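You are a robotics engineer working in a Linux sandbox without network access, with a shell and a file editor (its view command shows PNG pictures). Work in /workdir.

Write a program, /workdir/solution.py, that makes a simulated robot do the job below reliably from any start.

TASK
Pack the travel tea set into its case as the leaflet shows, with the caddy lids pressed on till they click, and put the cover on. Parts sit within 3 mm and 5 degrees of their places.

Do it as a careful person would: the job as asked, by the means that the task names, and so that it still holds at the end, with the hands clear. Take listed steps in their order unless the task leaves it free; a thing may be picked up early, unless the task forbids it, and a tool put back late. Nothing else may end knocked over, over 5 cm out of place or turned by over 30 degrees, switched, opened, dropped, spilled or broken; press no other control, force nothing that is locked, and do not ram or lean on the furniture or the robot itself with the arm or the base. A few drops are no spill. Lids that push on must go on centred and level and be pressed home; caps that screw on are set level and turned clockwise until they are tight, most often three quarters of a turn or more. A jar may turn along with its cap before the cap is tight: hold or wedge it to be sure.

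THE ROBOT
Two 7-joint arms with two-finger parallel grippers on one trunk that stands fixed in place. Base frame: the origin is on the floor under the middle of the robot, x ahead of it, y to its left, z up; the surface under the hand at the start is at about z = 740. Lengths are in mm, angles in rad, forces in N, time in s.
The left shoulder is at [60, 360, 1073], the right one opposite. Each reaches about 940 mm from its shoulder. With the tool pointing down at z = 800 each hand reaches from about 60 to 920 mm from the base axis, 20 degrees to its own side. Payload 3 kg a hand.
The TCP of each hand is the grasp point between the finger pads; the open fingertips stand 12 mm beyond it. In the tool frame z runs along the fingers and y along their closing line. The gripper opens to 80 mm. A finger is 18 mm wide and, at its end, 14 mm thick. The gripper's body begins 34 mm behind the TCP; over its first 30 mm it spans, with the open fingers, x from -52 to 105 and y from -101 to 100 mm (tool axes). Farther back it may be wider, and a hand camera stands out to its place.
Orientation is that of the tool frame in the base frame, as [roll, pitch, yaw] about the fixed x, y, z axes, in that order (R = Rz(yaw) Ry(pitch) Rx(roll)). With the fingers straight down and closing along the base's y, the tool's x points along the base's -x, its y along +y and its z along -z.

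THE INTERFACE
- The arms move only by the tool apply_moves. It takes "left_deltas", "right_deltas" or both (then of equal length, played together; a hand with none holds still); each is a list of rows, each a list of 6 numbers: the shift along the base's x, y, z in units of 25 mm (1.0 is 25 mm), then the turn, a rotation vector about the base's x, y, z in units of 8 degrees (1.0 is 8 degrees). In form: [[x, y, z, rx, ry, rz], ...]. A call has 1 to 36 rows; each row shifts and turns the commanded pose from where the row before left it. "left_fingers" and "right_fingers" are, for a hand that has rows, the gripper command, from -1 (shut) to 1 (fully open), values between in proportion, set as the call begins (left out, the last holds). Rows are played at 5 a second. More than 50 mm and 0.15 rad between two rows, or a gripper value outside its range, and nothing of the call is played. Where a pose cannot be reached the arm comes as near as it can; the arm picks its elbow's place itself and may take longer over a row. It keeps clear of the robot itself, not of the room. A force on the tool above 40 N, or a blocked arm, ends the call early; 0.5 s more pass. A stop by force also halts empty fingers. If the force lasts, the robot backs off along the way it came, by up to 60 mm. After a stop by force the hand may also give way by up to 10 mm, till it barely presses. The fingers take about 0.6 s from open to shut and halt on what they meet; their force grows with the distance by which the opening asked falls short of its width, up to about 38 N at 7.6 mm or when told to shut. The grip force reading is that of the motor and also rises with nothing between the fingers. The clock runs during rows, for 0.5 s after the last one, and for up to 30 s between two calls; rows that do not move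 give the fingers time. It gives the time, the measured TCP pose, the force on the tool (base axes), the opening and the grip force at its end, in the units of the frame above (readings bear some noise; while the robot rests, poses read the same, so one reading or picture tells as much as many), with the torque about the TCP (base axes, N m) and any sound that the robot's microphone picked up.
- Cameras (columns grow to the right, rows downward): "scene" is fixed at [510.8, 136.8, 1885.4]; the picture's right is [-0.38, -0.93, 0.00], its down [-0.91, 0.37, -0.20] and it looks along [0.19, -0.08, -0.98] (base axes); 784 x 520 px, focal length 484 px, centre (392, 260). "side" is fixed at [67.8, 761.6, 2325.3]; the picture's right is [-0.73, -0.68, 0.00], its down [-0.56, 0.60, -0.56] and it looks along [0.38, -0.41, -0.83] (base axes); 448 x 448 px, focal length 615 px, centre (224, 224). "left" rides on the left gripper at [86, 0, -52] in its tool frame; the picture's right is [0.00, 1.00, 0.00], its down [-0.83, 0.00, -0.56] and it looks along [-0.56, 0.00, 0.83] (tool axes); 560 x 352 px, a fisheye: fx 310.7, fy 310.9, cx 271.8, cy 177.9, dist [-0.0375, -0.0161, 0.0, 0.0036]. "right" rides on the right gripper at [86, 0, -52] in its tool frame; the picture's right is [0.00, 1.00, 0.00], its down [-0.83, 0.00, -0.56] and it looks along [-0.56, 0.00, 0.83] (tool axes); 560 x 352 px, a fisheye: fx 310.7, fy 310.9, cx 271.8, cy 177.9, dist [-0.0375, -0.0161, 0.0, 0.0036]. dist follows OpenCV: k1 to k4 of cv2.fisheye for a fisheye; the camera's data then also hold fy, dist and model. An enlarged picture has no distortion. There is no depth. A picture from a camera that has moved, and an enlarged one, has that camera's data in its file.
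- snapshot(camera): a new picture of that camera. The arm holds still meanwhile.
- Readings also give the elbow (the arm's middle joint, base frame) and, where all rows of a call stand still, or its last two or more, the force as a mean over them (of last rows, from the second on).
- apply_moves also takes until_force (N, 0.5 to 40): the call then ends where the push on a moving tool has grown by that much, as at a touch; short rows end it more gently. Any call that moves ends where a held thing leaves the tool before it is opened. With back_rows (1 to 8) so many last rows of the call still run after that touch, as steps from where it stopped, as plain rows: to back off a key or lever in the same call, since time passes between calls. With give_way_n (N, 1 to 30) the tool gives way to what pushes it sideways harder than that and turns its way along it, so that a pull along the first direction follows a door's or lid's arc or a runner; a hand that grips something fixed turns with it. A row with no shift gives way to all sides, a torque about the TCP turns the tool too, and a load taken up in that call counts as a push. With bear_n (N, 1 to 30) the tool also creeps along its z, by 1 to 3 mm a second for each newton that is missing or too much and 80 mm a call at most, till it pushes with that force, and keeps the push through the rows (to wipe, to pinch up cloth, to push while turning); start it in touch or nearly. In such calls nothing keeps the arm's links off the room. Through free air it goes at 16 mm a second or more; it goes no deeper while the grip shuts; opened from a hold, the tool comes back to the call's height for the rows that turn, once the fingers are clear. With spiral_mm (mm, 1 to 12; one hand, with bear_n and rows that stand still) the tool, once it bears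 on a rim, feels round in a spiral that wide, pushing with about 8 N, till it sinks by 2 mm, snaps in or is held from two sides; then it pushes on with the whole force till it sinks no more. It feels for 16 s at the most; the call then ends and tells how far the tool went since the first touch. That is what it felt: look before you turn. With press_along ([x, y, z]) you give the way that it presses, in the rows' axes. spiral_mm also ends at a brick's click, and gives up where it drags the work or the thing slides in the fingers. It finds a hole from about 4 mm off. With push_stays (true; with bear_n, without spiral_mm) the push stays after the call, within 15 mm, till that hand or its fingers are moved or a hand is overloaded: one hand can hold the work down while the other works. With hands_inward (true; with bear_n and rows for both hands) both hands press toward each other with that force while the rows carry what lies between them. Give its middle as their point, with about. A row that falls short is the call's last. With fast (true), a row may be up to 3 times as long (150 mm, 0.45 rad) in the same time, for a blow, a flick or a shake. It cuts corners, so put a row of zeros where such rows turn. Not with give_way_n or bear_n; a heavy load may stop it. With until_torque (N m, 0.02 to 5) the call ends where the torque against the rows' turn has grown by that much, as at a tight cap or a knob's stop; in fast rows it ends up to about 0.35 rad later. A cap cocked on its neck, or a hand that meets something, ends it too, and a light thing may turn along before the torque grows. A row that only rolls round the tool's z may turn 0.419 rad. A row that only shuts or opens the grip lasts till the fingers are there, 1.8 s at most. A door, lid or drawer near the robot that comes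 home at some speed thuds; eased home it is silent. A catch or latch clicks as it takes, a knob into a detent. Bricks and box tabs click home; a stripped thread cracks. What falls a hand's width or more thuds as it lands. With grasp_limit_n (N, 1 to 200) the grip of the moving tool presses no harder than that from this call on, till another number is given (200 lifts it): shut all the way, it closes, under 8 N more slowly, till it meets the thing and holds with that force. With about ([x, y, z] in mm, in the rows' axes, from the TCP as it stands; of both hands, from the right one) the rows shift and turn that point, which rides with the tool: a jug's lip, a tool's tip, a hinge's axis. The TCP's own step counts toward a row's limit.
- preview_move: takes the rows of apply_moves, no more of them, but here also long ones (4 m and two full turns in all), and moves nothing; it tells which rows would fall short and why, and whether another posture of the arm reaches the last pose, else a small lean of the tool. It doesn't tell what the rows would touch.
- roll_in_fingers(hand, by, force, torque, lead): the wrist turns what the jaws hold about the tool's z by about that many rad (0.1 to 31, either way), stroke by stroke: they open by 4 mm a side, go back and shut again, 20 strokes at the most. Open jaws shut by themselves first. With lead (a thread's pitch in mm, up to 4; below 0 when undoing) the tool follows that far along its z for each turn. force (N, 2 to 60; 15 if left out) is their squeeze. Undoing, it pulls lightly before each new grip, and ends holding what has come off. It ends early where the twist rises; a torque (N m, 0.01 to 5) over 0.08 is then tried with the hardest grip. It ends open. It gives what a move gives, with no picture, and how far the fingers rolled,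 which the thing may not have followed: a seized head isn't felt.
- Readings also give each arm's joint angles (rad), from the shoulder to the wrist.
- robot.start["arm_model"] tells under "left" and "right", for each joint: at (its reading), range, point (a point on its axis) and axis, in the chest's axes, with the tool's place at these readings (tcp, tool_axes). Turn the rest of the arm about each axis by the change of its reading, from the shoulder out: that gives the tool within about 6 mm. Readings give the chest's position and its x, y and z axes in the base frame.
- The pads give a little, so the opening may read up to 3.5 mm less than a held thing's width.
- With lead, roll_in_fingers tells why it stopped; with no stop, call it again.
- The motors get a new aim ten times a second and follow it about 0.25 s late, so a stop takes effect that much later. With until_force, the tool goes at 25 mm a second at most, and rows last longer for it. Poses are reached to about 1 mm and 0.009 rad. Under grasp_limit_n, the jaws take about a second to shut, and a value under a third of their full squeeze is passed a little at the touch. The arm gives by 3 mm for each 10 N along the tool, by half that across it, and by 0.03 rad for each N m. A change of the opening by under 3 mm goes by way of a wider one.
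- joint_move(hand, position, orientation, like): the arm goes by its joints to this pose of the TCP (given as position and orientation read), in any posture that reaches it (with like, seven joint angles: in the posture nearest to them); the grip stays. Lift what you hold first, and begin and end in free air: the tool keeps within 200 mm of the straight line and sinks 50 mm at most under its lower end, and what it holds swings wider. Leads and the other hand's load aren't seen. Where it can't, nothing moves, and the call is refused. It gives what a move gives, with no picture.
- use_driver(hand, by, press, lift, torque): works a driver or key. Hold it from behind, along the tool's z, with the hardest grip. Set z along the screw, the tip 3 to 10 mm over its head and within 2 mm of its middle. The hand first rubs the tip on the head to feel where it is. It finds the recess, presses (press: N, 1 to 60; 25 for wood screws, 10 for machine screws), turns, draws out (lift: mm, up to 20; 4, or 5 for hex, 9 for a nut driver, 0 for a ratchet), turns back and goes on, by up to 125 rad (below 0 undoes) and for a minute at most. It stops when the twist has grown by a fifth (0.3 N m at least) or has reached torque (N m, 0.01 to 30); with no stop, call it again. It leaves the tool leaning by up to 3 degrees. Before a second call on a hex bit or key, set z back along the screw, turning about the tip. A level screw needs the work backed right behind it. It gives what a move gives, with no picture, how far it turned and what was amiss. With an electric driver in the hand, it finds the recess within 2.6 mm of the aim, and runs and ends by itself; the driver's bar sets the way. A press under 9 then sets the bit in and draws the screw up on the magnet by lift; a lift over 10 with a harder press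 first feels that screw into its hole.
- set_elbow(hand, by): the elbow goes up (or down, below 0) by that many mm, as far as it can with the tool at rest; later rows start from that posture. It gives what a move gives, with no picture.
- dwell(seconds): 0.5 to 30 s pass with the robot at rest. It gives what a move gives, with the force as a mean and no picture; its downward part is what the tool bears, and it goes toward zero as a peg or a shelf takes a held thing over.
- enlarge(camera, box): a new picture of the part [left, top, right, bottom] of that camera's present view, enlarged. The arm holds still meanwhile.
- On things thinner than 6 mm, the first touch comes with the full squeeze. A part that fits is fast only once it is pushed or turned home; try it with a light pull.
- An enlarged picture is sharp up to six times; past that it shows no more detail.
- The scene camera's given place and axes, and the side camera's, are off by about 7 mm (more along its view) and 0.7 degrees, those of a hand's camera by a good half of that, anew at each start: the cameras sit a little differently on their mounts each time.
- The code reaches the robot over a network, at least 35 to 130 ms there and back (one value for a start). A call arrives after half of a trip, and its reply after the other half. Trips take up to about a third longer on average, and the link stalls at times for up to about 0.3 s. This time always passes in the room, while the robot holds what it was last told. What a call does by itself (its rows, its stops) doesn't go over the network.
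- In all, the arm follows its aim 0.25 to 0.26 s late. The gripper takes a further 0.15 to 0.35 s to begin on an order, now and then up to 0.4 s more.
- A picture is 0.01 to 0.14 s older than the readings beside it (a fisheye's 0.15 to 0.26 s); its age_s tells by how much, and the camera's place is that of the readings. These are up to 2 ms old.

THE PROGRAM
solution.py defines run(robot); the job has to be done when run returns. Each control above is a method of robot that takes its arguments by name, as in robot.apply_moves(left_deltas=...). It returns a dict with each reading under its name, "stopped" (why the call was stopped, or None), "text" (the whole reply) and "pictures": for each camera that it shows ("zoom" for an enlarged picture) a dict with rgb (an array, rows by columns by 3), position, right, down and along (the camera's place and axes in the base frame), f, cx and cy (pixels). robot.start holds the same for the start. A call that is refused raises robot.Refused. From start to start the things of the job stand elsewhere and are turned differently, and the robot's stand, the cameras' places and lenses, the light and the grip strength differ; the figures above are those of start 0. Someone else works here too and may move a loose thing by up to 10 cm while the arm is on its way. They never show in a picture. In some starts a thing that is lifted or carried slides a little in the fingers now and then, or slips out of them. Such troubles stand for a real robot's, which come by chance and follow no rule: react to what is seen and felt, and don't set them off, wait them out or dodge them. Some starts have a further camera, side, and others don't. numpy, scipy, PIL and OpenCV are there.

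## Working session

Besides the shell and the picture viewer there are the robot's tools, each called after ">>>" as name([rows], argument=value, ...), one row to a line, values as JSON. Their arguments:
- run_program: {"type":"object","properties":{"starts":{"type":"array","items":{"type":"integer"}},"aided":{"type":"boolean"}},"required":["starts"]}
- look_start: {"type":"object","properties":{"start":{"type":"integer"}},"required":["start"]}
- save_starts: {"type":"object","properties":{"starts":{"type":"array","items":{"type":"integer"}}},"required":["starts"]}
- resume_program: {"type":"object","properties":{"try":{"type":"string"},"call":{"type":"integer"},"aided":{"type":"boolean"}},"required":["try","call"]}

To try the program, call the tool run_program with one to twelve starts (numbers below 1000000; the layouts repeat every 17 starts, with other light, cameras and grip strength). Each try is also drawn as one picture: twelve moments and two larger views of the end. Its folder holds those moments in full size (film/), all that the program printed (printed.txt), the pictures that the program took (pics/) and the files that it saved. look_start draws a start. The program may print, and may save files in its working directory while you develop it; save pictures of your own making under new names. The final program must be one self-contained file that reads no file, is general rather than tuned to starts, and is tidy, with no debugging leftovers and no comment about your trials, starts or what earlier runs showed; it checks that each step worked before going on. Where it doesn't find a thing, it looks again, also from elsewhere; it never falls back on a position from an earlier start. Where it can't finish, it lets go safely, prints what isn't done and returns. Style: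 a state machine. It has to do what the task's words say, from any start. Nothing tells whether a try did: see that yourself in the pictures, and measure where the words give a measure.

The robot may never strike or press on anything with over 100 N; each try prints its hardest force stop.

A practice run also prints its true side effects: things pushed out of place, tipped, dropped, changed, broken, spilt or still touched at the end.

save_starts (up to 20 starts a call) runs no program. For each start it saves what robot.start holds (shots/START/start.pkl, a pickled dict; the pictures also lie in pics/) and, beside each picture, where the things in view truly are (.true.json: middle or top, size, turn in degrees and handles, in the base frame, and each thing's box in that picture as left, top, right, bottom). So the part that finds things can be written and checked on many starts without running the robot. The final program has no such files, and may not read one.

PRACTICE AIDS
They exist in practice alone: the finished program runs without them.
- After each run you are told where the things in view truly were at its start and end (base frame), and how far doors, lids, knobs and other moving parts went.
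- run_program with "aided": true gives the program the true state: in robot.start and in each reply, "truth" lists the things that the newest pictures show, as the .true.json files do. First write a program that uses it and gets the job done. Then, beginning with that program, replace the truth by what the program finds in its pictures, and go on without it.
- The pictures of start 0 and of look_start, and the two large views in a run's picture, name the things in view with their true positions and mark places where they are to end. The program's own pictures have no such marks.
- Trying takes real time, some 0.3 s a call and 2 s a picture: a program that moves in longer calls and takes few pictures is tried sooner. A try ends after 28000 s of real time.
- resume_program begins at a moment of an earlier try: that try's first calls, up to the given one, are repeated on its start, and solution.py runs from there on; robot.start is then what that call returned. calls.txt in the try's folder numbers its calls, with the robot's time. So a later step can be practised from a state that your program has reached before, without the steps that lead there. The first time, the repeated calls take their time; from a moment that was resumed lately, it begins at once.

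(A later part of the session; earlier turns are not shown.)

```bash
cd /workdir && ls -la . src dev runs && wc -l src/* dev/* && cat src/a_shapes.py
```

```text
.:
total 80
drwxr-xr-x  9 agent agent  4096 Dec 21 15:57 .
drwxr-xr-x 22 root  root   4096 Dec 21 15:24 ..
drwxr-xr-x  2 agent agent  4096 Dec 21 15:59 dev
drwxr-xr-x  2 agent agent  4096 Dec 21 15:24 pics
drwxr-xr-x  5 agent agent  4096 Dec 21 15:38 runs
drwxr-xr-x 19 agent agent  4096 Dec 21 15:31 shots
-rw-r--r--  1 agent agent 44327 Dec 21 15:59 solution.py
drwxr-xr-x  2 agent agent  4096 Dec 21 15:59 src
drwxr-xr-x  3 agent agent  4096 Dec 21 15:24 start0
drwxr-xr-x  2 agent agent  4096 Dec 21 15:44 tmp

dev:
total 60
drwxr-xr-x 2 agent agent 4096 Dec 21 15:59 .
drwxr-xr-x 9 agent agent 4096 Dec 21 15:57 ..
-rw-r--r-- 1 agent agent 2561 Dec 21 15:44 calib0.py
-rw-r--r-- 1 agent agent 1281 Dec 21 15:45 calib1.py
-rw-r--r-- 1 agent agent 1918 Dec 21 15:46 calib2.py
-rw-r--r-- 1 agent agent  634 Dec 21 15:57 chk_posture.py
-rw-r--r-- 1 agent agent 1137 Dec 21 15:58 col.py
-rw-r--r-- 1 agent agent 1679 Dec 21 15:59 drv1.py
-rw-r--r-- 1 agent agent 1534 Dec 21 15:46 fk0.py
-rw-r--r-- 1 agent agent  667 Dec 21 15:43 mont.py
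-rw-r--r-- 1 agent agent 2742 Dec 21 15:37 probe_lib.py
-rw-r--r-- 1 agent agent 2119 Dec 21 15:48 rect.py
-rw-r--r-- 1 agent agent 2046 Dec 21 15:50 rect2.py
-rw-r--r-- 1 agent agent  450 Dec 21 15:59 t1.py
-rw-r--r-- 1 agent agent 1644 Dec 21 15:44 vis0.py

runs:
total 20
drwxr-xr-x 5 agent agent 4096 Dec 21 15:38 .
drwxr-xr-x 9 agent agent 4096 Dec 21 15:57 ..
drwxr-xr-x 4 agent agent 4096 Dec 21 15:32 002_start1
drwxr-xr-x 4 agent agent 4096 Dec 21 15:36 003_start1
drwxr-xr-x 4 agent agent 4096 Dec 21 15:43 004_start1

src:
total 60
drwxr-xr-x 2 agent agent  4096 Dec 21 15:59 .
drwxr-xr-x 9 agent agent  4096 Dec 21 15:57 ..
-rw-r--r-- 1 agent agent 16484 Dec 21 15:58 a_shapes.py
-rw-r--r-- 1 agent agent 10351 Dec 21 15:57 b_vision.py
-rw-r--r-- 1 agent agent  6373 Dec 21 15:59 c_search.py
-rw-r--r-- 1 agent agent  9440 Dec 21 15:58 d_robot.py
  400 src/a_shapes.py
  211 src/b_vision.py
  131 src/c_search.py
  189 src/d_robot.py
   40 dev/calib0.py
   15 dev/calib1.py
   27 dev/calib2.py
    7 dev/chk_posture.py
   14 dev/col.py
   26 dev/drv1.py
   22 dev/fk0.py
   13 dev/mont.py
   46 dev/probe_lib.py
   29 dev/rect.py
   26 dev/rect2.py
    6 dev/t1.py
   29 dev/vis0.py
 1231 total
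"""Packs the travel tea set into its case in the leaflet's order and puts the cover on.

Lengths are in mm and angles in rad. A pose is a 4 x 4 matrix in the base frame.
Every thing has a 3-D model that is fitted to the edges in the pictures.
"""
from dataclasses import dataclass, field
from enum import Enum, auto
from functools import cached_property

import cv2
import numpy as np
from scipy.optimize import least_squares
from scipy.spatial.transform import Rotation

DEG = np.pi / 180
UP = np.array([0.0, 0.0, 1.0])


# ---------------------------------------------------------------- poses

def rot(vector):
    return Rotation.from_rotvec(vector).as_matrix()


def rotvec(matrix):
    return Rotation.from_matrix(matrix).as_rotvec()


def make_pose(position=(0, 0, 0), matrix=np.eye(3)):
    pose = np.eye(4)
    pose[:3, :3], pose[:3, 3] = matrix, position
    return pose


def upright(x, y, z, yaw=0.0):
    return make_pose((x, y, z), rot(UP * yaw))


def shifted(pose, shift):
    return make_pose(pose[:3, 3] + shift, pose[:3, :3])


def nudged(pose, step):
    """The pose shifted by step[:3] and turned about its own origin by step[3:] (base axes)."""
    return make_pose(pose[:3, 3] + step[:3], rot(step[3:]) @ pose[:3, :3])


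def inverse(pose):
    return np.linalg.inv(pose)


def carry(pose, points):
    return points @ pose[:3, :3].T + pose[:3, 3]


def norm(vectors):
    return np.linalg.norm(vectors, axis=-1)


def unit(vectors):
    return vectors / (norm(vectors)[..., None] + 1e-12)


def wrap(angle, period=2 * np.pi):
    return (angle + period / 2) % period - period / 2


def yaw_of(pose):
    return np.arctan2(pose[1, 0] - pose[0, 1], pose[0, 0] + pose[1, 1])


def lean_of(pose):
    return np.arccos(np.clip(pose[2, 2], -1, 1))


def heading(angle):
    return np.stack([np.cos(angle), np.sin(angle), np.zeros_like(angle)], -1)


def along(corners, spacing):
    """Evenly spread points on a polyline, with their tangents."""
    corners = np.asarray(corners, float)
    points, tangents = [], []
    for a, b in zip(corners[:-1], corners[1:]):
        count = max(1, round(norm(b - a) / spacing))
        points.append(a + (np.arange(count)[:, None] + 0.5) / count * (b - a))
        tangents.append(np.tile(unit(b - a), (count, 1)))
    return np.vstack(points), np.vstack(tangents)


def joined(pairs):
    return tuple(np.vstack(column) for column in zip(*pairs))


def circle(x, y, z, radius, spacing):
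    angle = np.linspace(0, 2 * np.pi, max(12, round(2 * np.pi * radius / spacing)), endpoint=False)
    return radius * heading(angle) + (x, y, z), heading(angle + np.pi / 2)


def rectangle(x0, x1, y0, y1, z, spacing):
    return along([(x0, y0, z), (x1, y0, z), (x1, y1, z), (x0, y1, z), (x0, y0, z)], spacing)


# ---------------------------------------------------------------- solids
# A solid gives its signed distance, points on its skin, and the edges seen from an eye point.

class Section:
    """A polygon with a table of its signed distances."""
    CELL, MARGIN = 0.25, 6.0

    def __init__(self, corners):
        self.corners = np.array(corners, float)
        self.low = self.corners.min(0) - self.MARGIN
        self.high = self.corners.max(0) + self.MARGIN
        columns, rows = np.rint((self.high - self.low) / self.CELL).astype(int) + 1
        mask = np.zeros((rows, columns), np.uint8)
        cv2.fillPoly(mask, [np.rint((self.corners - self.low) / self.CELL).astype(np.int32)], 1)
        outside, inside = (cv2.distanceTransform(m, cv2.DIST_L2, 5) for m in (1 - mask, mask))
        self.table = (outside - np.maximum(inside - 1, 0)) * self.CELL

    def distance(self, a, b):
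        ca, cb = np.clip(a, self.low[0], self.high[0]), np.clip(b, self.low[1], self.high[1])
        rows = np.rint((cb - self.low[1]) / self.CELL).astype(int)
        columns = np.rint((ca - self.low[0]) / self.CELL).astype(int)
        return self.table[rows, columns] + np.maximum(abs(a - ca), abs(b - cb))


class Lathe:
    """A profile of (radius, height) turned about z; it starts and ends on the axis, from below."""

    def __init__(self, profile, creases):
        self.profile, self.creases = np.array(profile, float), creases
        self.section = Section(np.vstack([self.profile, self.profile[::-1] * (-1, 1)]))
        self.normals = unit(np.diff(self.profile, axis=0))[:, ::-1] * (1, -1)

    def distance(self, points):
        return self.section.distance(np.hypot(points[..., 0], points[..., 1]), points[..., 2])

    def skin(self, spacing):
        rings = np.vstack([along(self.profile, spacing)[0], self.profile[1:-1]])
        return np.vstack([circle(0, 0, z, r, spacing)[0] for r, z in rings])

    def edges(self, eye):
        found = []
        for i, (r, z) in enumerate(self.profile[1:-1], 1):
            points, tangents = circle(0, 0, z, r, 2.5)
            sight = eye - points
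            outward = (sight[:, :2] * points[:, :2]).sum(1) / r
            below, above = (nr * outward + nz * sight[:, 2] > 0 for nr, nz in self.normals[i - 1:i + 1])
            keep = (below != above) | (below & (i in self.creases))
            found.append((points[keep], tangents[keep]))
        for (r0, z0), (r1, z1), (nr, nz) in zip(self.profile, self.profile[1:], self.normals):
            cosine = (nr * r0 + nz * (z0 - eye[2])) / (nr * np.hypot(eye[0], eye[1]) + 1e-9)
            if abs(cosine) < 1 and abs(z1 - z0) > 2.5:
                for angle in np.arctan2(eye[1], eye[0]) + np.arccos(cosine) * np.array([-1, 1]):
                    found.append(along([r0 * heading(angle) + UP * z0, r1 * heading(angle) + UP * z1], 2.5))
        return joined(found)


class LippedLathe(Lathe):
    """A lathe whose rim is drawn out to a pouring lip toward +x."""

    def _drawn_out(self, points, sign=1):
        angle = np.arctan2(points[..., 1], points[..., 0])
        share = np.clip(1 + (points[..., 2] - self.profile[:, 1].max()) / 18, 0, 1)
        return points + sign * (4.3 * share * np.exp(-(angle / 0.19) ** 2))[..., None] * heading(angle)

    def distance(self, points):
        return super().distance(self._drawn_out(points, -1))

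    def skin(self, spacing):
        return self._drawn_out(super().skin(spacing))

    def edges(self, eye):
        points, tangents = super().edges(eye)
        return self._drawn_out(points), unit(self._drawn_out(points + 0.1 * tangents) - self._drawn_out(points))


class Tube:
    """A round bar along knots of (x, z, radius) in the plane y = 0."""

    def __init__(self, knots):
        self.knots = np.array([(x, 0, z, r) for x, z, r in knots], float)

    def distance(self, points):
        nearest = np.inf
        for a, b in zip(self.knots, self.knots[1:]):
            run = b[:3] - a[:3]
            share = np.clip((points - a[:3]) @ run / (run @ run), 0, 1)
            gap = norm(points - a[:3] - share[..., None] * run) - a[3] - share * (b[3] - a[3])
            nearest = np.minimum(nearest, gap)
        return nearest

    def skin(self, spacing):
        spine, tangents = along(self.knots, spacing)
        across = np.cross(unit(tangents[:, :3]), (0, 1, 0))
        angles = np.arange(0, 2 * np.pi, min(spacing / self.knots[:, 3].max(), 1.0))
        return np.vstack([spine[:, :3] + spine[:, 3:] * (np.cos(a) * across + (0, np.sin(a), 0)) for a in angles])

    def edges(self, eye):
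        spine, tangents = along(self.knots, 2.0)
        middle, radius, tangents = spine[:, :3], spine[:, 3:], unit(tangents[:, :3])
        side = np.cross(tangents, unit(eye - middle))
        keep = norm(side) > 0.4
        return joined([((middle + sign * radius * unit(side))[keep], tangents[keep]) for sign in (-1, 1)])


class Bar:
    """A section of (y, z) drawn out along x."""

    def __init__(self, corners, half_length, creases):
        self.section, self.half = Section(corners), half_length
        self.ring = np.array(corners + corners[:1], float)
        lines = [along([(-half_length, *corners[i]), (half_length, *corners[i])], 5.0) for i in creases]
        ends = [along(np.c_[np.full(len(self.ring), x), self.ring], 2.0) for x in (-half_length, half_length)]
        self.lines = joined(lines + ends)

    def distance(self, points):
        return np.maximum(self.section.distance(points[..., 1], points[..., 2]), abs(points[..., 0]) - self.half)

    def skin(self, spacing):
        ring = np.vstack([along(self.ring, spacing)[0], self.ring])
        places = np.linspace(-self.half, self.half, round(2 * self.half / spacing) + 1)
        return np.vstack([np.c_[np.full(len(ring), x), ring] for x in places])

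    def edges(self, eye):
        return self.lines


class Block:
    """A box between two corners, with the edges that are to be looked for."""

    def __init__(self, low, high, lines=(np.empty((0, 3)), np.empty((0, 3)))):
        self.low, self.high, self.lines = np.minimum(low, high), np.maximum(low, high), lines

    def distance(self, points):
        return np.maximum(self.low - points, points - self.high).max(-1)

    def skin(self, spacing):
        ticks = [np.linspace(a, b, int(np.ceil((b - a) / spacing)) + 1) for a, b in zip(self.low, self.high)]
        faces = [[t[[0, -1]] if i == k else t for i, t in enumerate(ticks)] for k in range(3)]
        return np.vstack([np.stack(np.meshgrid(*face), -1).reshape(-1, 3) for face in faces])

    def edges(self, eye):
        return self.lines


# ---------------------------------------------------------------- the tea set

CASE_TOP, CASE_RIM, POCKET_FLOOR, SLOT_FLOOR = 36.0, 26.0, 16.0, 27.0
POCKETS = {"cup 1": (-98, -56, 22), "cup 2": (-32, -56, 22), "cup 3": (34, -56, 22),
           "blue": (103, -50, 23), "red": (103, 50, 23), "pitcher": (34, 50, 28), "teapot": (-66, 50, 33)}
SCOOP_SLOT, TEAPOT_SLOT = (-86, 26, -20, 10), (-126, -6, 41, 59)


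def depth_in_pockets(points):
    """How far points of the case's frame lie inside the outline of a pocket (below 0: outside all)."""
    x, y = points[..., 0], points[..., 1]
    depths = [r - np.hypot(x - px, y - py) for px, py, r in POCKETS.values()]
    depths += [np.minimum.reduce([x - x0, x1 - x, y - y0, y1 - y]) for x0, x1, y0, y1 in (SCOOP_SLOT, TEAPOT_SLOT)]
    return np.max(depths, 0)


class Insert(Block):
    """The case's cork insert with its pockets."""

    def __init__(self):
        outlines = [circle(x, y, CASE_TOP, r, 5.0) for x, y, r in POCKETS.values()]
        outlines += [rectangle(*box, CASE_TOP, 5.0) for box in (SCOOP_SLOT, TEAPOT_SLOT, (-135, 135, -90, 90))]
        points, tangents = joined(outlines)
        keep = depth_in_pockets(points) < 0.1
        super().__init__((-135, -90, POCKET_FLOOR), (135, 90, CASE_TOP), (points[keep], tangents[keep]))

    def distance(self, points):
        return np.maximum(super().distance(points), depth_in_pockets(points))

    def skin(self, spacing):
        points = super().skin(spacing)
        return points[depth_in_pockets(points) < 0]


@dataclass(eq=False)
class Kind:
    """A sort of thing. Its frame stands in the middle of its foot, z up."""
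    name: str
    colour: str
    solids: list
    period: float = 0.0     # the turn about z after which it looks the same; 0 for a round thing
    rims: tuple = ()        # (radius, height) of the circles that it shows from above
    width: float = 0.0      # between the pads
    tips: tuple = ()        # heights for the fingertips, the best first
    band: tuple = ()        # heights between which the pads can hold it
    across: bool = False    # the pads must close along its y
    squeeze: float = 20.0

    def distance(self, points):
        return np.min([solid.distance(points) for solid in self.solids], 0)

    def edges(self, eye):
        return joined([solid.edges(eye) for solid in self.solids])

    @cached_property
    def fine_skin(self):
        return np.vstack([solid.skin(1.3) for solid in self.solids])

    @cached_property
    def skin(self):
        spacing = 4.0 if self.radius < 100 else 12.0
        return np.vstack([solid.skin(spacing) for solid in self.solids])

    @cached_property
    def radius(self):
        return norm(self.fine_skin[:, :2]).max()

    @cached_property
    def height(self):
        return self.fine_skin[:, 2].max()


def caddy(colour):
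    body = Lathe([(0, 0), (21, 0), (22, 1), (22, 50), (20, 50), (20, 57.5), (18.5, 59), (0, 59)], (3, 4))
    return Kind(colour + " caddy", colour, [body], rims=((20, 57.5),), width=44, tips=(30, 38), band=(2, 50))


CASE = Kind("case", "cork", [Insert(), Block((-141, -96, 0), (141, 96, POCKET_FLOOR))]
            + [Block((x, -96, 0), (x * 141 / 135, 96, CASE_RIM)) for x in (-135, 135)]
            + [Block((-141, y, 0), (141, y * 96 / 90, CASE_RIM)) for y in (-90, 90)], 2 * np.pi)
COVER = Kind("cover", "wood", [
    Block((-141, -96, 0), (141, 96, 82), joined(
        [rectangle(-141, 141, -96, 96, z, 7.0) for z in (0, 82)]
        + [along([(x, y, 0), (x, y, 82)], 7.0) for x in (-141, 141) for y in (-96, 96)])),
    Tube([(-50, 82, 6), (-50, 98, 6), (-46.5, 106.5, 6), (-38, 110, 6),
          (38, 110, 6), (46.5, 106.5, 6), (50, 98, 6), (50, 82, 6)])],
    np.pi, width=12, tips=(101,), band=(104, 116), across=True, squeeze=200.0)
SCOOP = Kind("scoop", "wood", [
    Bar([(-9.5, 0), (9.5, 0), (14, 6.5), (14, 18), (11, 18), (11, 8), (8, 4), (-8, 4), (-11, 8), (-11, 18),
         (-14, 18), (-14, 6.5)], 55, (2, 3, 4, 9, 10, 11))],
    np.pi, width=28, tips=(10.5, 12), band=(6.5, 18), across=True)
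CUP = Kind("cup", "green", [
    Lathe([(0, 0), (13.5, 0), (26.5, 31.5), (24.3, 31.5), (12.3, 3), (0, 3)], (2, 3, 4))],
    rims=((26.5, 31.5),), width=53, tips=(22.5, 25), band=(28, 31.5))
BLUE_CADDY, RED_CADDY = caddy("blue"), caddy("red")
CADDY_LID = Kind("caddy lid", "gold", [
    Lathe([(0, 9.5), (20.3, 9.5), (20.3, 0), (22, 0), (22, 12.5), (20.5, 14), (0, 14)], (5,))],
    rims=((22, 12.5),), width=44, tips=(2.5, 4), band=(0, 12.5), squeeze=30.0)
PITCHER = Kind("pitcher", "green", [
    LippedLathe([(0, 0), (24, 0), (27, 3), (27, 57.5), (24.5, 57.5), (24.5, 4), (0, 4)], (3, 4, 5))],
    2 * np.pi, rims=((27, 57.5), (24.5, 57.5)), width=54, tips=(30, 38), band=(3, 55))
TEAPOT = Kind("teapot", "green", [
    Lathe([(0, 0), (22, 0), (32, 13), (32, 33), (24, 50), (21.7, 50), (29.5, 33), (29.5, 14), (21, 3), (0, 3)],
          (4, 5)),
    Tube([(-30, 37.5, 3.4), (-44, 39, 3.4), (-51, 37, 3.4), (-54.5, 31, 3.4), (-54, 23, 3.4), (-49, 16.5, 3.4),
          (-32, 15, 3.4)]),
    Tube([(32, 22, 6), (41, 25, 5.5), (46.5, 30, 5), (52.5, 44.5, 3.5)])],
    2 * np.pi, rims=((21.7, 50),), width=64, tips=(22.5, 25), band=(13, 33), squeeze=30.0)
STRAINER = Kind("strainer", "steel", [
    Lathe([(0, 0), (14.5, 0), (23, 13), (23, 18), (28.8, 18), (28.8, 27.5), (21, 27.5), (21, 14), (13.5, 2), (0, 2)],
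          (4, 5, 6))],
    rims=((28.8, 27.5), (21, 27.5)), width=57.6, tips=(16, 19.5), band=(18, 27.5))
INFUSER = Kind("infuser", "steel", [
    Lathe([(0, 0), (17.5, 0), (20, 3), (20, 33), (24.2, 33), (24.2, 43), (18, 43), (18, 2), (0, 2)], (4, 5, 6))],
    rims=((24.2, 43), (18, 43)), width=48.4, tips=(34.5, 36), band=(33, 43))
TEAPOT_LID = Kind("teapot lid", "green", [
    Lathe([(0, 0), (15, 0), (16.5, 2), (16.5, 5.5), (24.5, 5.5), (24.5, 8.3), (6, 14.5), (7.3, 16.5), (7.3, 24.5),
           (6, 26), (0, 26)], (5,))],
    rims=((24.5, 7),), width=14.6, tips=(16.5, 18), band=(16.5, 25))


@dataclass(eq=False)
class Thing:
    kind: Kind
    pose: np.ndarray
    match: float = 0.0      # the share of its edges that the last fit found

    @property
    def position(self):
        return self.pose[:3, 3]

    @property
    def middle(self):
        return carry(self.pose, UP * self.kind.height / 2)

    def distance(self, points):
        return self.kind.distance(carry(inverse(self.pose), points))

    def skin(self):
        return carry(self.pose, self.kind.skin)


def fingers(opening):
    """Both fingers in the tool frame, each as a pad and two steps of its shank."""
    half = opening / 2
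    steps = ((9, 0, 14.5, 12, -6), (10, 0, 21, -6, -14), (11, 0, 26.5, -14, -34))
    return [Block((-x, side * (half + inner), z0), (x, side * (half + outer), z1))
            for side in (-1, 1) for x, inner, outer, z0, z1 in steps]


HAND_BODY = [Block((-19, -103, -34), (19, 103, -60)), Block((-26, -103, -60), (26, 103, -105)),
             Block((-52, -17, -43), (-27, 17, -86)), Block((26, -16, -70), (76, 16, -100)),
             Block((74, -16, -46), (109, 16, -85)), Block((-48, -48, -105), (48, 48, -200))]
```

```bash
cd /workdir && cat src/b_vision.py src/c_search.py
```

```text
# ---------------------------------------------------------------- pictures

def sample(image, pixels):
    """Bilinear values of an image at an array of pixels."""
    flat = pixels.reshape(-1, 2).astype(np.float32)
    grid = np.pad(flat, ((0, -len(flat) % 1000 or 1000), (0, 0))).reshape(-1, 1000, 2)
    values = cv2.remap(image, grid, None, cv2.INTER_LINEAR, borderMode=cv2.BORDER_REPLICATE)
    return values.reshape(-1, *image.shape[2:])[:len(flat)].reshape(*pixels.shape[:-1], *image.shape[2:])


class Lens:
    """A camera's place and projection, with the correction (shift, turn) of its mount."""

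    def __init__(self, data, mount):
        self.data = data
        u, _, vt = np.linalg.svd(np.array([data["right"], data["down"], data["along"]]))
        self.given_axes = u @ vt
        self.centre = np.array([data["cx"], data["cy"]]) - 0.5
        self.size = np.array(data["rgb"].shape[1::-1])
        self.remount(mount)

    def remount(self, mount):
        self.axes = rot(mount[3:]) @ self.given_axes
        self.eye = self.data["position"] + mount[:3] @ self.given_axes

    def project(self, points):
        local = (points - self.eye) @ self.axes.T
        if self.data.get("model") != "fisheye":
            return self.centre + self.data["f"] * local[..., :2] / np.maximum(local[..., 2:], 1.0)
        angle = np.arctan2(norm(local[..., :2]), local[..., 2])
        bent = angle * (1 + sum(k * angle ** (2 * i + 2) for i, k in enumerate(self.data["dist"])))
        return self.centre + unit(local[..., :2]) * bent[..., None] * (self.data["f"], self.data["fy"])

    def pixels_per_mm(self, point):
        return self.data["f"] / max((point - self.eye) @ self.axes[2], 20.0)

    def covers(self, pixels, border=3):
        return ((pixels > border) & (pixels < self.size - 1 - border)).all(-1)


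class View(Lens):
    """An undistorted picture. blockers are things of the robot that hide parts of it."""
    FAINT = 7.0     # an edge of this many grey levels counts half

    def __init__(self, data, mount, blockers=()):
        super().__init__(data, mount)
        self.blockers, self.image, self.levels = list(blockers), data["rgb"].astype(np.float32), {}

    @cached_property
    def smooth(self):
        return cv2.GaussianBlur(self.image, (0, 0), 0.7)

    def edge_field(self, blur):
        blur = max(0.8, round(blur * 2) / 2)
        if blur not in self.levels:
            self.levels[blur] = edge_field(self.image, blur)
        return self.levels[blur]

    def on_plane(self, pixels, z):
        rays = np.concatenate([(pixels - self.centre) / self.data["f"], np.ones_like(pixels[..., :1])], -1) @ self.axes
        return self.eye + rays * ((z - self.eye[2]) / np.minimum(rays[..., 2:], -1e-3))

    def visible(self, points, owner, others):
        """Which points of the owner lie in the picture with nothing in front of them."""
        seen = self.covers(self.project(points))
        sight = unit(self.eye - points)
        for thing in [owner, *others, *self.blockers]:
            size = np.hypot(thing.kind.radius, thing.kind.height / 2) + 2
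            ahead = ((thing.middle - points) * sight).sum(1)
            near = seen & (ahead > -size) & (norm(thing.middle - points - ahead[:, None] * sight) < size)
            if near.any():
                steps = np.maximum(ahead[near, None] + np.linspace(-size, size, 48), 1.0)
                steps = np.minimum(steps, norm(self.eye - points[near])[:, None])
                depth = thing.distance(points[near, None] + steps[..., None] * sight[near, None]).min(1)
                seen[near] = depth > (-0.3 if thing is owner else 0.7)
        return seen

    def outline(self, thing, others):
        """The thing's visible edges: points in its own frame, their pixels and their normals."""
        points, tangents = thing.kind.edges(carry(inverse(thing.pose), self.eye))
        keep = self.visible(carry(thing.pose, points), thing, others)
        points, tangents = points[keep], tangents[keep]
        pixels = self.project(carry(thing.pose, points))
        run = unit(self.project(carry(thing.pose, points + 0.2 * tangents)) - pixels)
        return points, pixels, run[:, ::-1] * (-1, 1)

    def nearest_edges(self, pixels, normals, reach):
        """For each pixel, the way along its normal to the best edge within reach, and that edge's contrast."""
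        ticks = np.arange(-round(2 * reach) - 3, round(2 * reach) + 4) / 2
        colours = sample(self.smooth, pixels[:, None] + ticks[:, None] * normals[:, None])
        contrast = norm(colours[:, 4:] - colours[:, :-4])
        before, here, after, ticks = contrast[:, :-2], contrast[:, 1:-1], contrast[:, 2:], ticks[3:-3]
        merit = np.sqrt(here) * ((here >= before) & (here > after)) / (1 + (ticks / reach) ** 2)
        best = np.arange(len(pixels)), merit.argmax(1)
        bend = np.minimum(before[best] - 2 * here[best] + after[best], -1e-6)
        way = ticks[best[1]] + np.clip(0.25 * (before[best] - after[best]) / bend, -0.25, 0.25)
        return way, here[best] * (merit[best] > 0)


def edge_field(image, blur):
    """Per pixel, the doubled direction of the colour gradient; its length nears 1 on a clear edge."""
    smooth = cv2.GaussianBlur(image, (0, 0), blur)
    gx, gy = (cv2.Sobel(smooth, cv2.CV_32F, i, 1 - i, scale=blur / 3.2) for i in (1, 0))
    xx, yy, xy = ((a * b).sum(2) for a, b in ((gx, gx), (gy, gy), (gx, gy)))
    return np.dstack([xx - yy, 2 * xy]) / (xx + yy + 3 * (2 * View.FAINT) ** 2)[..., None]


def doubled(normals):
    return np.stack([normals[..., 0] ** 2 - normals[..., 1] ** 2, 2 * normals[..., 0] * normals[..., 1]], -1)


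# ---------------------------------------------------------------- fitting models to pictures

def slide(thing, view, others, reach, cell, axes=np.eye(3)[:2]):
    """Shifts the thing over a grid along two axes to where its edges agree best. Returns the agreement."""
    points, pixels, normals = view.outline(thing, others)
    if len(points) < 12:
        return 0.0
    world = carry(thing.pose, points)
    ticks = np.arange(-reach, reach + cell / 2, cell)
    shifts = np.stack(np.meshgrid(ticks, ticks), -1).reshape(-1, 2)
    slopes = np.stack([view.project(world + axis) - pixels for axis in axes])
    edges = view.edge_field(0.6 * cell * view.pixels_per_mm(thing.middle))
    agreement = (sample(edges, pixels + np.tensordot(shifts, slopes, 1)) * doubled(normals)).sum(2).mean(1)
    thing.pose = shifted(thing.pose, shifts[agreement.argmax()] @ axes)
    return agreement.max()


def swivel(thing, view, others, turns, reach, cell):
    """Like slide, trying each of the turns about the vertical as well."""
    trials = [Thing(thing.kind, nudged(thing.pose, np.r_[0, 0, 0, UP * turn])) for turn in turns]
    agreements = [slide(trial, view, others, reach, cell) for trial in trials]
    thing.pose = trials[int(np.argmax(agreements))].pose
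    return max(agreements)


STANDING = np.array([20, 20, 0.001, 1e-5, 1e-5, 0.3])
FREE = np.array([20, 20, 20, 0.3, 0.3, 0.3])


def fit(thing, views, others, slack=STANDING, reaches=(2.0, 1.2, 0.7, 0.5)):
    """Refines the thing's pose on the edges of the views and sets its match.

    slack is how far it may shift along and turn about the base axes for the price of one misfit edge.
    """
    pivot = make_pose(UP * thing.kind.height / 2)
    start, step = thing.pose @ pivot, np.zeros(6)
    probes = np.diag([0.1, 0.1, 0.1, 0.002, 0.002, 0.002])

    def placed(change):
        return nudged(start, change) @ inverse(pivot)

    for reach in reaches:
        rows, misses, weights = [], [], []
        for view in views:
            scale = view.pixels_per_mm(thing.middle)
            points, pixels, normals = view.outline(thing, others)
            way, contrast = view.nearest_edges(pixels, normals, max(reach * scale, 1.5))
            slopes = [((view.project(carry(placed(step + p), points)) - pixels) * normals).sum(1) / p.sum()
                      for p in probes]
            spread = max(0.25 * reach * scale, 0.45)
            rows.append(np.stack(slopes, 1) / spread)
            misses.append(way / spread)
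            weights.append(contrast ** 2 / (contrast ** 2 + View.FAINT ** 2))
        rows, misses, weights = np.vstack(rows), np.concatenate(misses), np.concatenate(weights)
        if len(misses) < 12:
            thing.match = 0.0
            return 0.0
        stiffness = np.diag(1 / np.asarray(slack, float) ** 2)
        if not thing.kind.period:
            stiffness[3:, 3:] += 1e8 * np.outer(thing.pose[:3, 2], thing.pose[:3, 2])
        change = np.zeros(6)
        for _ in range(6):
            trust = weights / (1 + (misses - rows @ change) ** 2)
            change = np.linalg.solve(rows.T * trust @ rows + stiffness, rows.T * trust @ misses - stiffness @ step)
        step += change
        thing.pose = placed(step)
    thing.match = float(np.mean(weights * (abs(misses - rows @ change) < 2)))
    return thing.match


def calibrate(views, case, others, mount, case_slack):
    """Finds the correction of one camera's mount, and refines the case's pose, from its views of the case.

    Returns the correction and the misfit that is left, in pixels.
    """
    marks = []
    for view in views:
        seen = Thing(CASE, case.pose)
        swivel(seen, view, others, np.arange(-3, 3.1, 1.5) * DEG, 36, 3.0)
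        if fit(seen, [view], others, FREE, (5, 3, 2, 1.2, 0.8, 0.8)) < 0.6:
            return mount, np.inf
        points, pixels, normals = view.outline(seen, others)
        way, contrast = view.nearest_edges(pixels, normals, 1.5)
        good = (contrast > 2 * View.FAINT) & (abs(way) < 1)
        marks.append((view, points[good], (pixels + way[:, None] * normals)[good], normals[good]))
    slack = np.r_[5, 5, 5, np.full(3, 0.5 * DEG), case_slack]

    def misses(x):
        pose, found = nudged(case.pose, x[6:] * slack[6:]), []
        for view, points, pixels, normals in marks:
            view.remount(x[:6] * slack[:6])
            found.append(((view.project(carry(pose, points)) - pixels) * normals).sum(1))
        return np.concatenate([*found, x * 0.7])

    best = least_squares(misses, np.zeros(12))
    left = misses(best.x)[:-12]
    case.pose = nudged(case.pose, best.x[6:] * slack[6:])
    return best.x[:6] * slack[:6], float(np.sqrt(np.mean(left ** 2)))


# ---------------------------------------------------------------- searching the table

WORKSPACE = np.array([(560.0, -660.0), (1100.0, 560.0)])
HUES = {"green": (110, 185), "gold": (66, 105), "cork": (53, 72), "wood": (25, 56), "red": (-20, 28),
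        "blue": (-155, -80)}     # direction, in degrees, of (log red/green, log green/blue) seen from grey


def tint(colours):
    return np.log((colours[..., :2] + 4) / (colours[..., 1:] + 4))


def has_colour(tints, colour):
    strength = norm(tints)
    if colour == "steel":
        return strength < 0.12
    low, high = HUES[colour]
    hue = np.arctan2(tints[..., 1], tints[..., 0]) / DEG
    return ((hue - low) % 360 < high - low) & (strength > (0.08 if colour == "green" else 0.2))


def workspace_grid(z, cell):
    x, y = (np.arange(low, high, cell) for low, high in WORKSPACE.T)
    return np.stack([*np.meshgrid(x, y, indexing="ij"), np.full((len(x), len(y)), z)], -1)


def peaks(score, floor, apart, most):
    """The highest local maxima of an image, as (row, column)."""
    tops = (score >= cv2.dilate(score, np.ones((apart, apart), np.uint8))) & (score > floor)
    return np.argwhere(tops)[np.argsort(-score[tops])[:most]]


class Search:
    """Finds things on the table in one view."""

    def __init__(self, view, table):
        self.view, self.table = view, table
        colours, inside = self.flat(table, 8.0)
        tints = tint(colours[inside])
        rough = np.median(tints[norm(tints) < 0.25], 0) if (norm(tints) < 0.25).any() else np.zeros(2)
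        self.grey = rough

    def flat(self, z, cell):
        """The view laid out on the level plane at z (rows along x), and where it shows that plane."""
        pixels = self.view.project(workspace_grid(z, cell))
        colours = sample(self.view.smooth, pixels)
        return colours, self.view.covers(pixels) & (colours.sum(-1) > 3)

    def mask(self, colour, z, cell):
        colours, inside = self.flat(z, cell)
        return has_colour(tint(colours) - self.grey, colour) & inside

    def colour_share(self, thing, others):
        """The share of the thing's visible skin that has its colour."""
        points = thing.skin()
        points = points[::max(1, len(points) // 300)]
        points = points[self.view.visible(points, thing, others)]
        tints = tint(sample(self.view.smooth, self.view.project(points))) - self.grey
        return has_colour(tints, thing.kind.colour).mean() if len(points) > 5 else 0.0

    def ring_guesses(self, kind):
        """Places where the circles of a round thing show."""
        score = 0.0
        for radius, height in kind.rims:
            offsets = np.stack(np.mgrid[-32:33, -32:33][::-1], -1).astype(float)
            ring = np.exp(-(norm(offsets) - radius) ** 2)
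            kernel = doubled(unit(offsets)) * (ring / ring.sum())[..., None]
            edges = edge_field(self.flat(self.table + height, 1.0)[0], 0.8)
            score = score + sum(cv2.filter2D(edges[..., k], -1, kernel[..., k]) for k in (0, 1)) / len(kind.rims)
        return [upright(*(WORKSPACE[0] + peak), self.table) for peak in peaks(score, 0.12, 9, 24)]

    def shape_guesses(self, kind, cell, height):
        """Places and turns at which the top of an oblong thing fills a patch of its colour."""
        mask = self.mask(kind.colour, self.table + height, cell).astype(np.float32)
        half = int(kind.radius / cell) + 6
        offsets = np.stack([*np.mgrid[-half:half + 1, -half:half + 1] * cell, np.zeros((2 * half + 1,) * 2)], -1)
        low, high = kind.skin.min(0), kind.skin.max(0)
        best, best_yaw = np.zeros_like(mask), np.zeros_like(mask)
        for yaw in np.arange(0, kind.period, 5 * DEG):
            local = offsets @ rot(UP * yaw)
            outside = Block(low - UP, high).distance(local * (1, 1, 0) + UP * high[2] / 2)
            top = (outside < 0) & (depth_in_pockets(local) < 0 if kind is CASE else True)
            around = ~top & (outside < 5 * cell)
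            score = cv2.filter2D(mask, -1, top / top.sum() - around / around.sum(), borderType=cv2.BORDER_CONSTANT)
            best_yaw[score > best], best = yaw, np.maximum(score, best)
        return [upright(*(WORKSPACE[0] + peak * cell), self.table, best_yaw[tuple(peak)])
                for peak in peaks(best, 0.3, 15, 3)]

    def guesses(self, kind):
        if kind.rims:
            return self.ring_guesses(kind)
        return self.shape_guesses(kind, *{CASE: (3.0, CASE_TOP), COVER: (3.0, 82.0), SCOOP: (1.5, 12.0)}[kind])

    def settle(self, thing, others):
        """Fits a guess; its match is 0 where the colour is wrong."""
        least = {"red": 0.08, "blue": 0.08}.get(thing.kind.colour, 0.5)
        if self.colour_share(thing, others) < 0.8 * least:
            return 0.0
        if thing.kind in (TEAPOT, PITCHER):
            slide(thing, self.view, others, 3, 1.0)
            swivel(thing, self.view, others, np.arange(0, 360, 6) * DEG, 1, 1.0)
        elif thing.kind.period:
            swivel(thing, self.view, others, np.arange(-4, 4.1, 2) * DEG, 10, 2.0)
        else:
            slide(thing, self.view, others, 3, 1.0)
        fit(thing, [self.view], others)
        thing.match *= self.colour_share(thing, others) > least
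        return thing.match

    def find(self, wanted, known):
        """The things, of the wanted kinds and beside the known ones, that the view shows."""
        candidates = [Thing(kind, pose) for kind in dict.fromkeys(wanted) for pose in self.guesses(kind)]
        candidates = [thing for thing in candidates if not overlaps(thing, known) and self.settle(thing, known) > 0.4]
        wanted, found = list(wanted), []
        for thing in sorted(candidates, key=lambda t: -t.match):
            if thing.kind in wanted and not overlaps(thing, known + found):
                wanted.remove(thing.kind)
                found.append(thing)
        return found


def overlaps(thing, others):
    """Whether the thing would stand where one of the others does."""
    for other in others:
        if norm(thing.middle[:2] - other.middle[:2]) < thing.kind.radius + other.kind.radius:
            for a, b in ((thing, other), (other, thing)):
                hull = cv2.convexHull(a.skin()[:, :2].astype(np.float32))
                if cv2.pointPolygonTest(hull, tuple(b.middle[:2]), True) > -8:
                    return True
    return False
```

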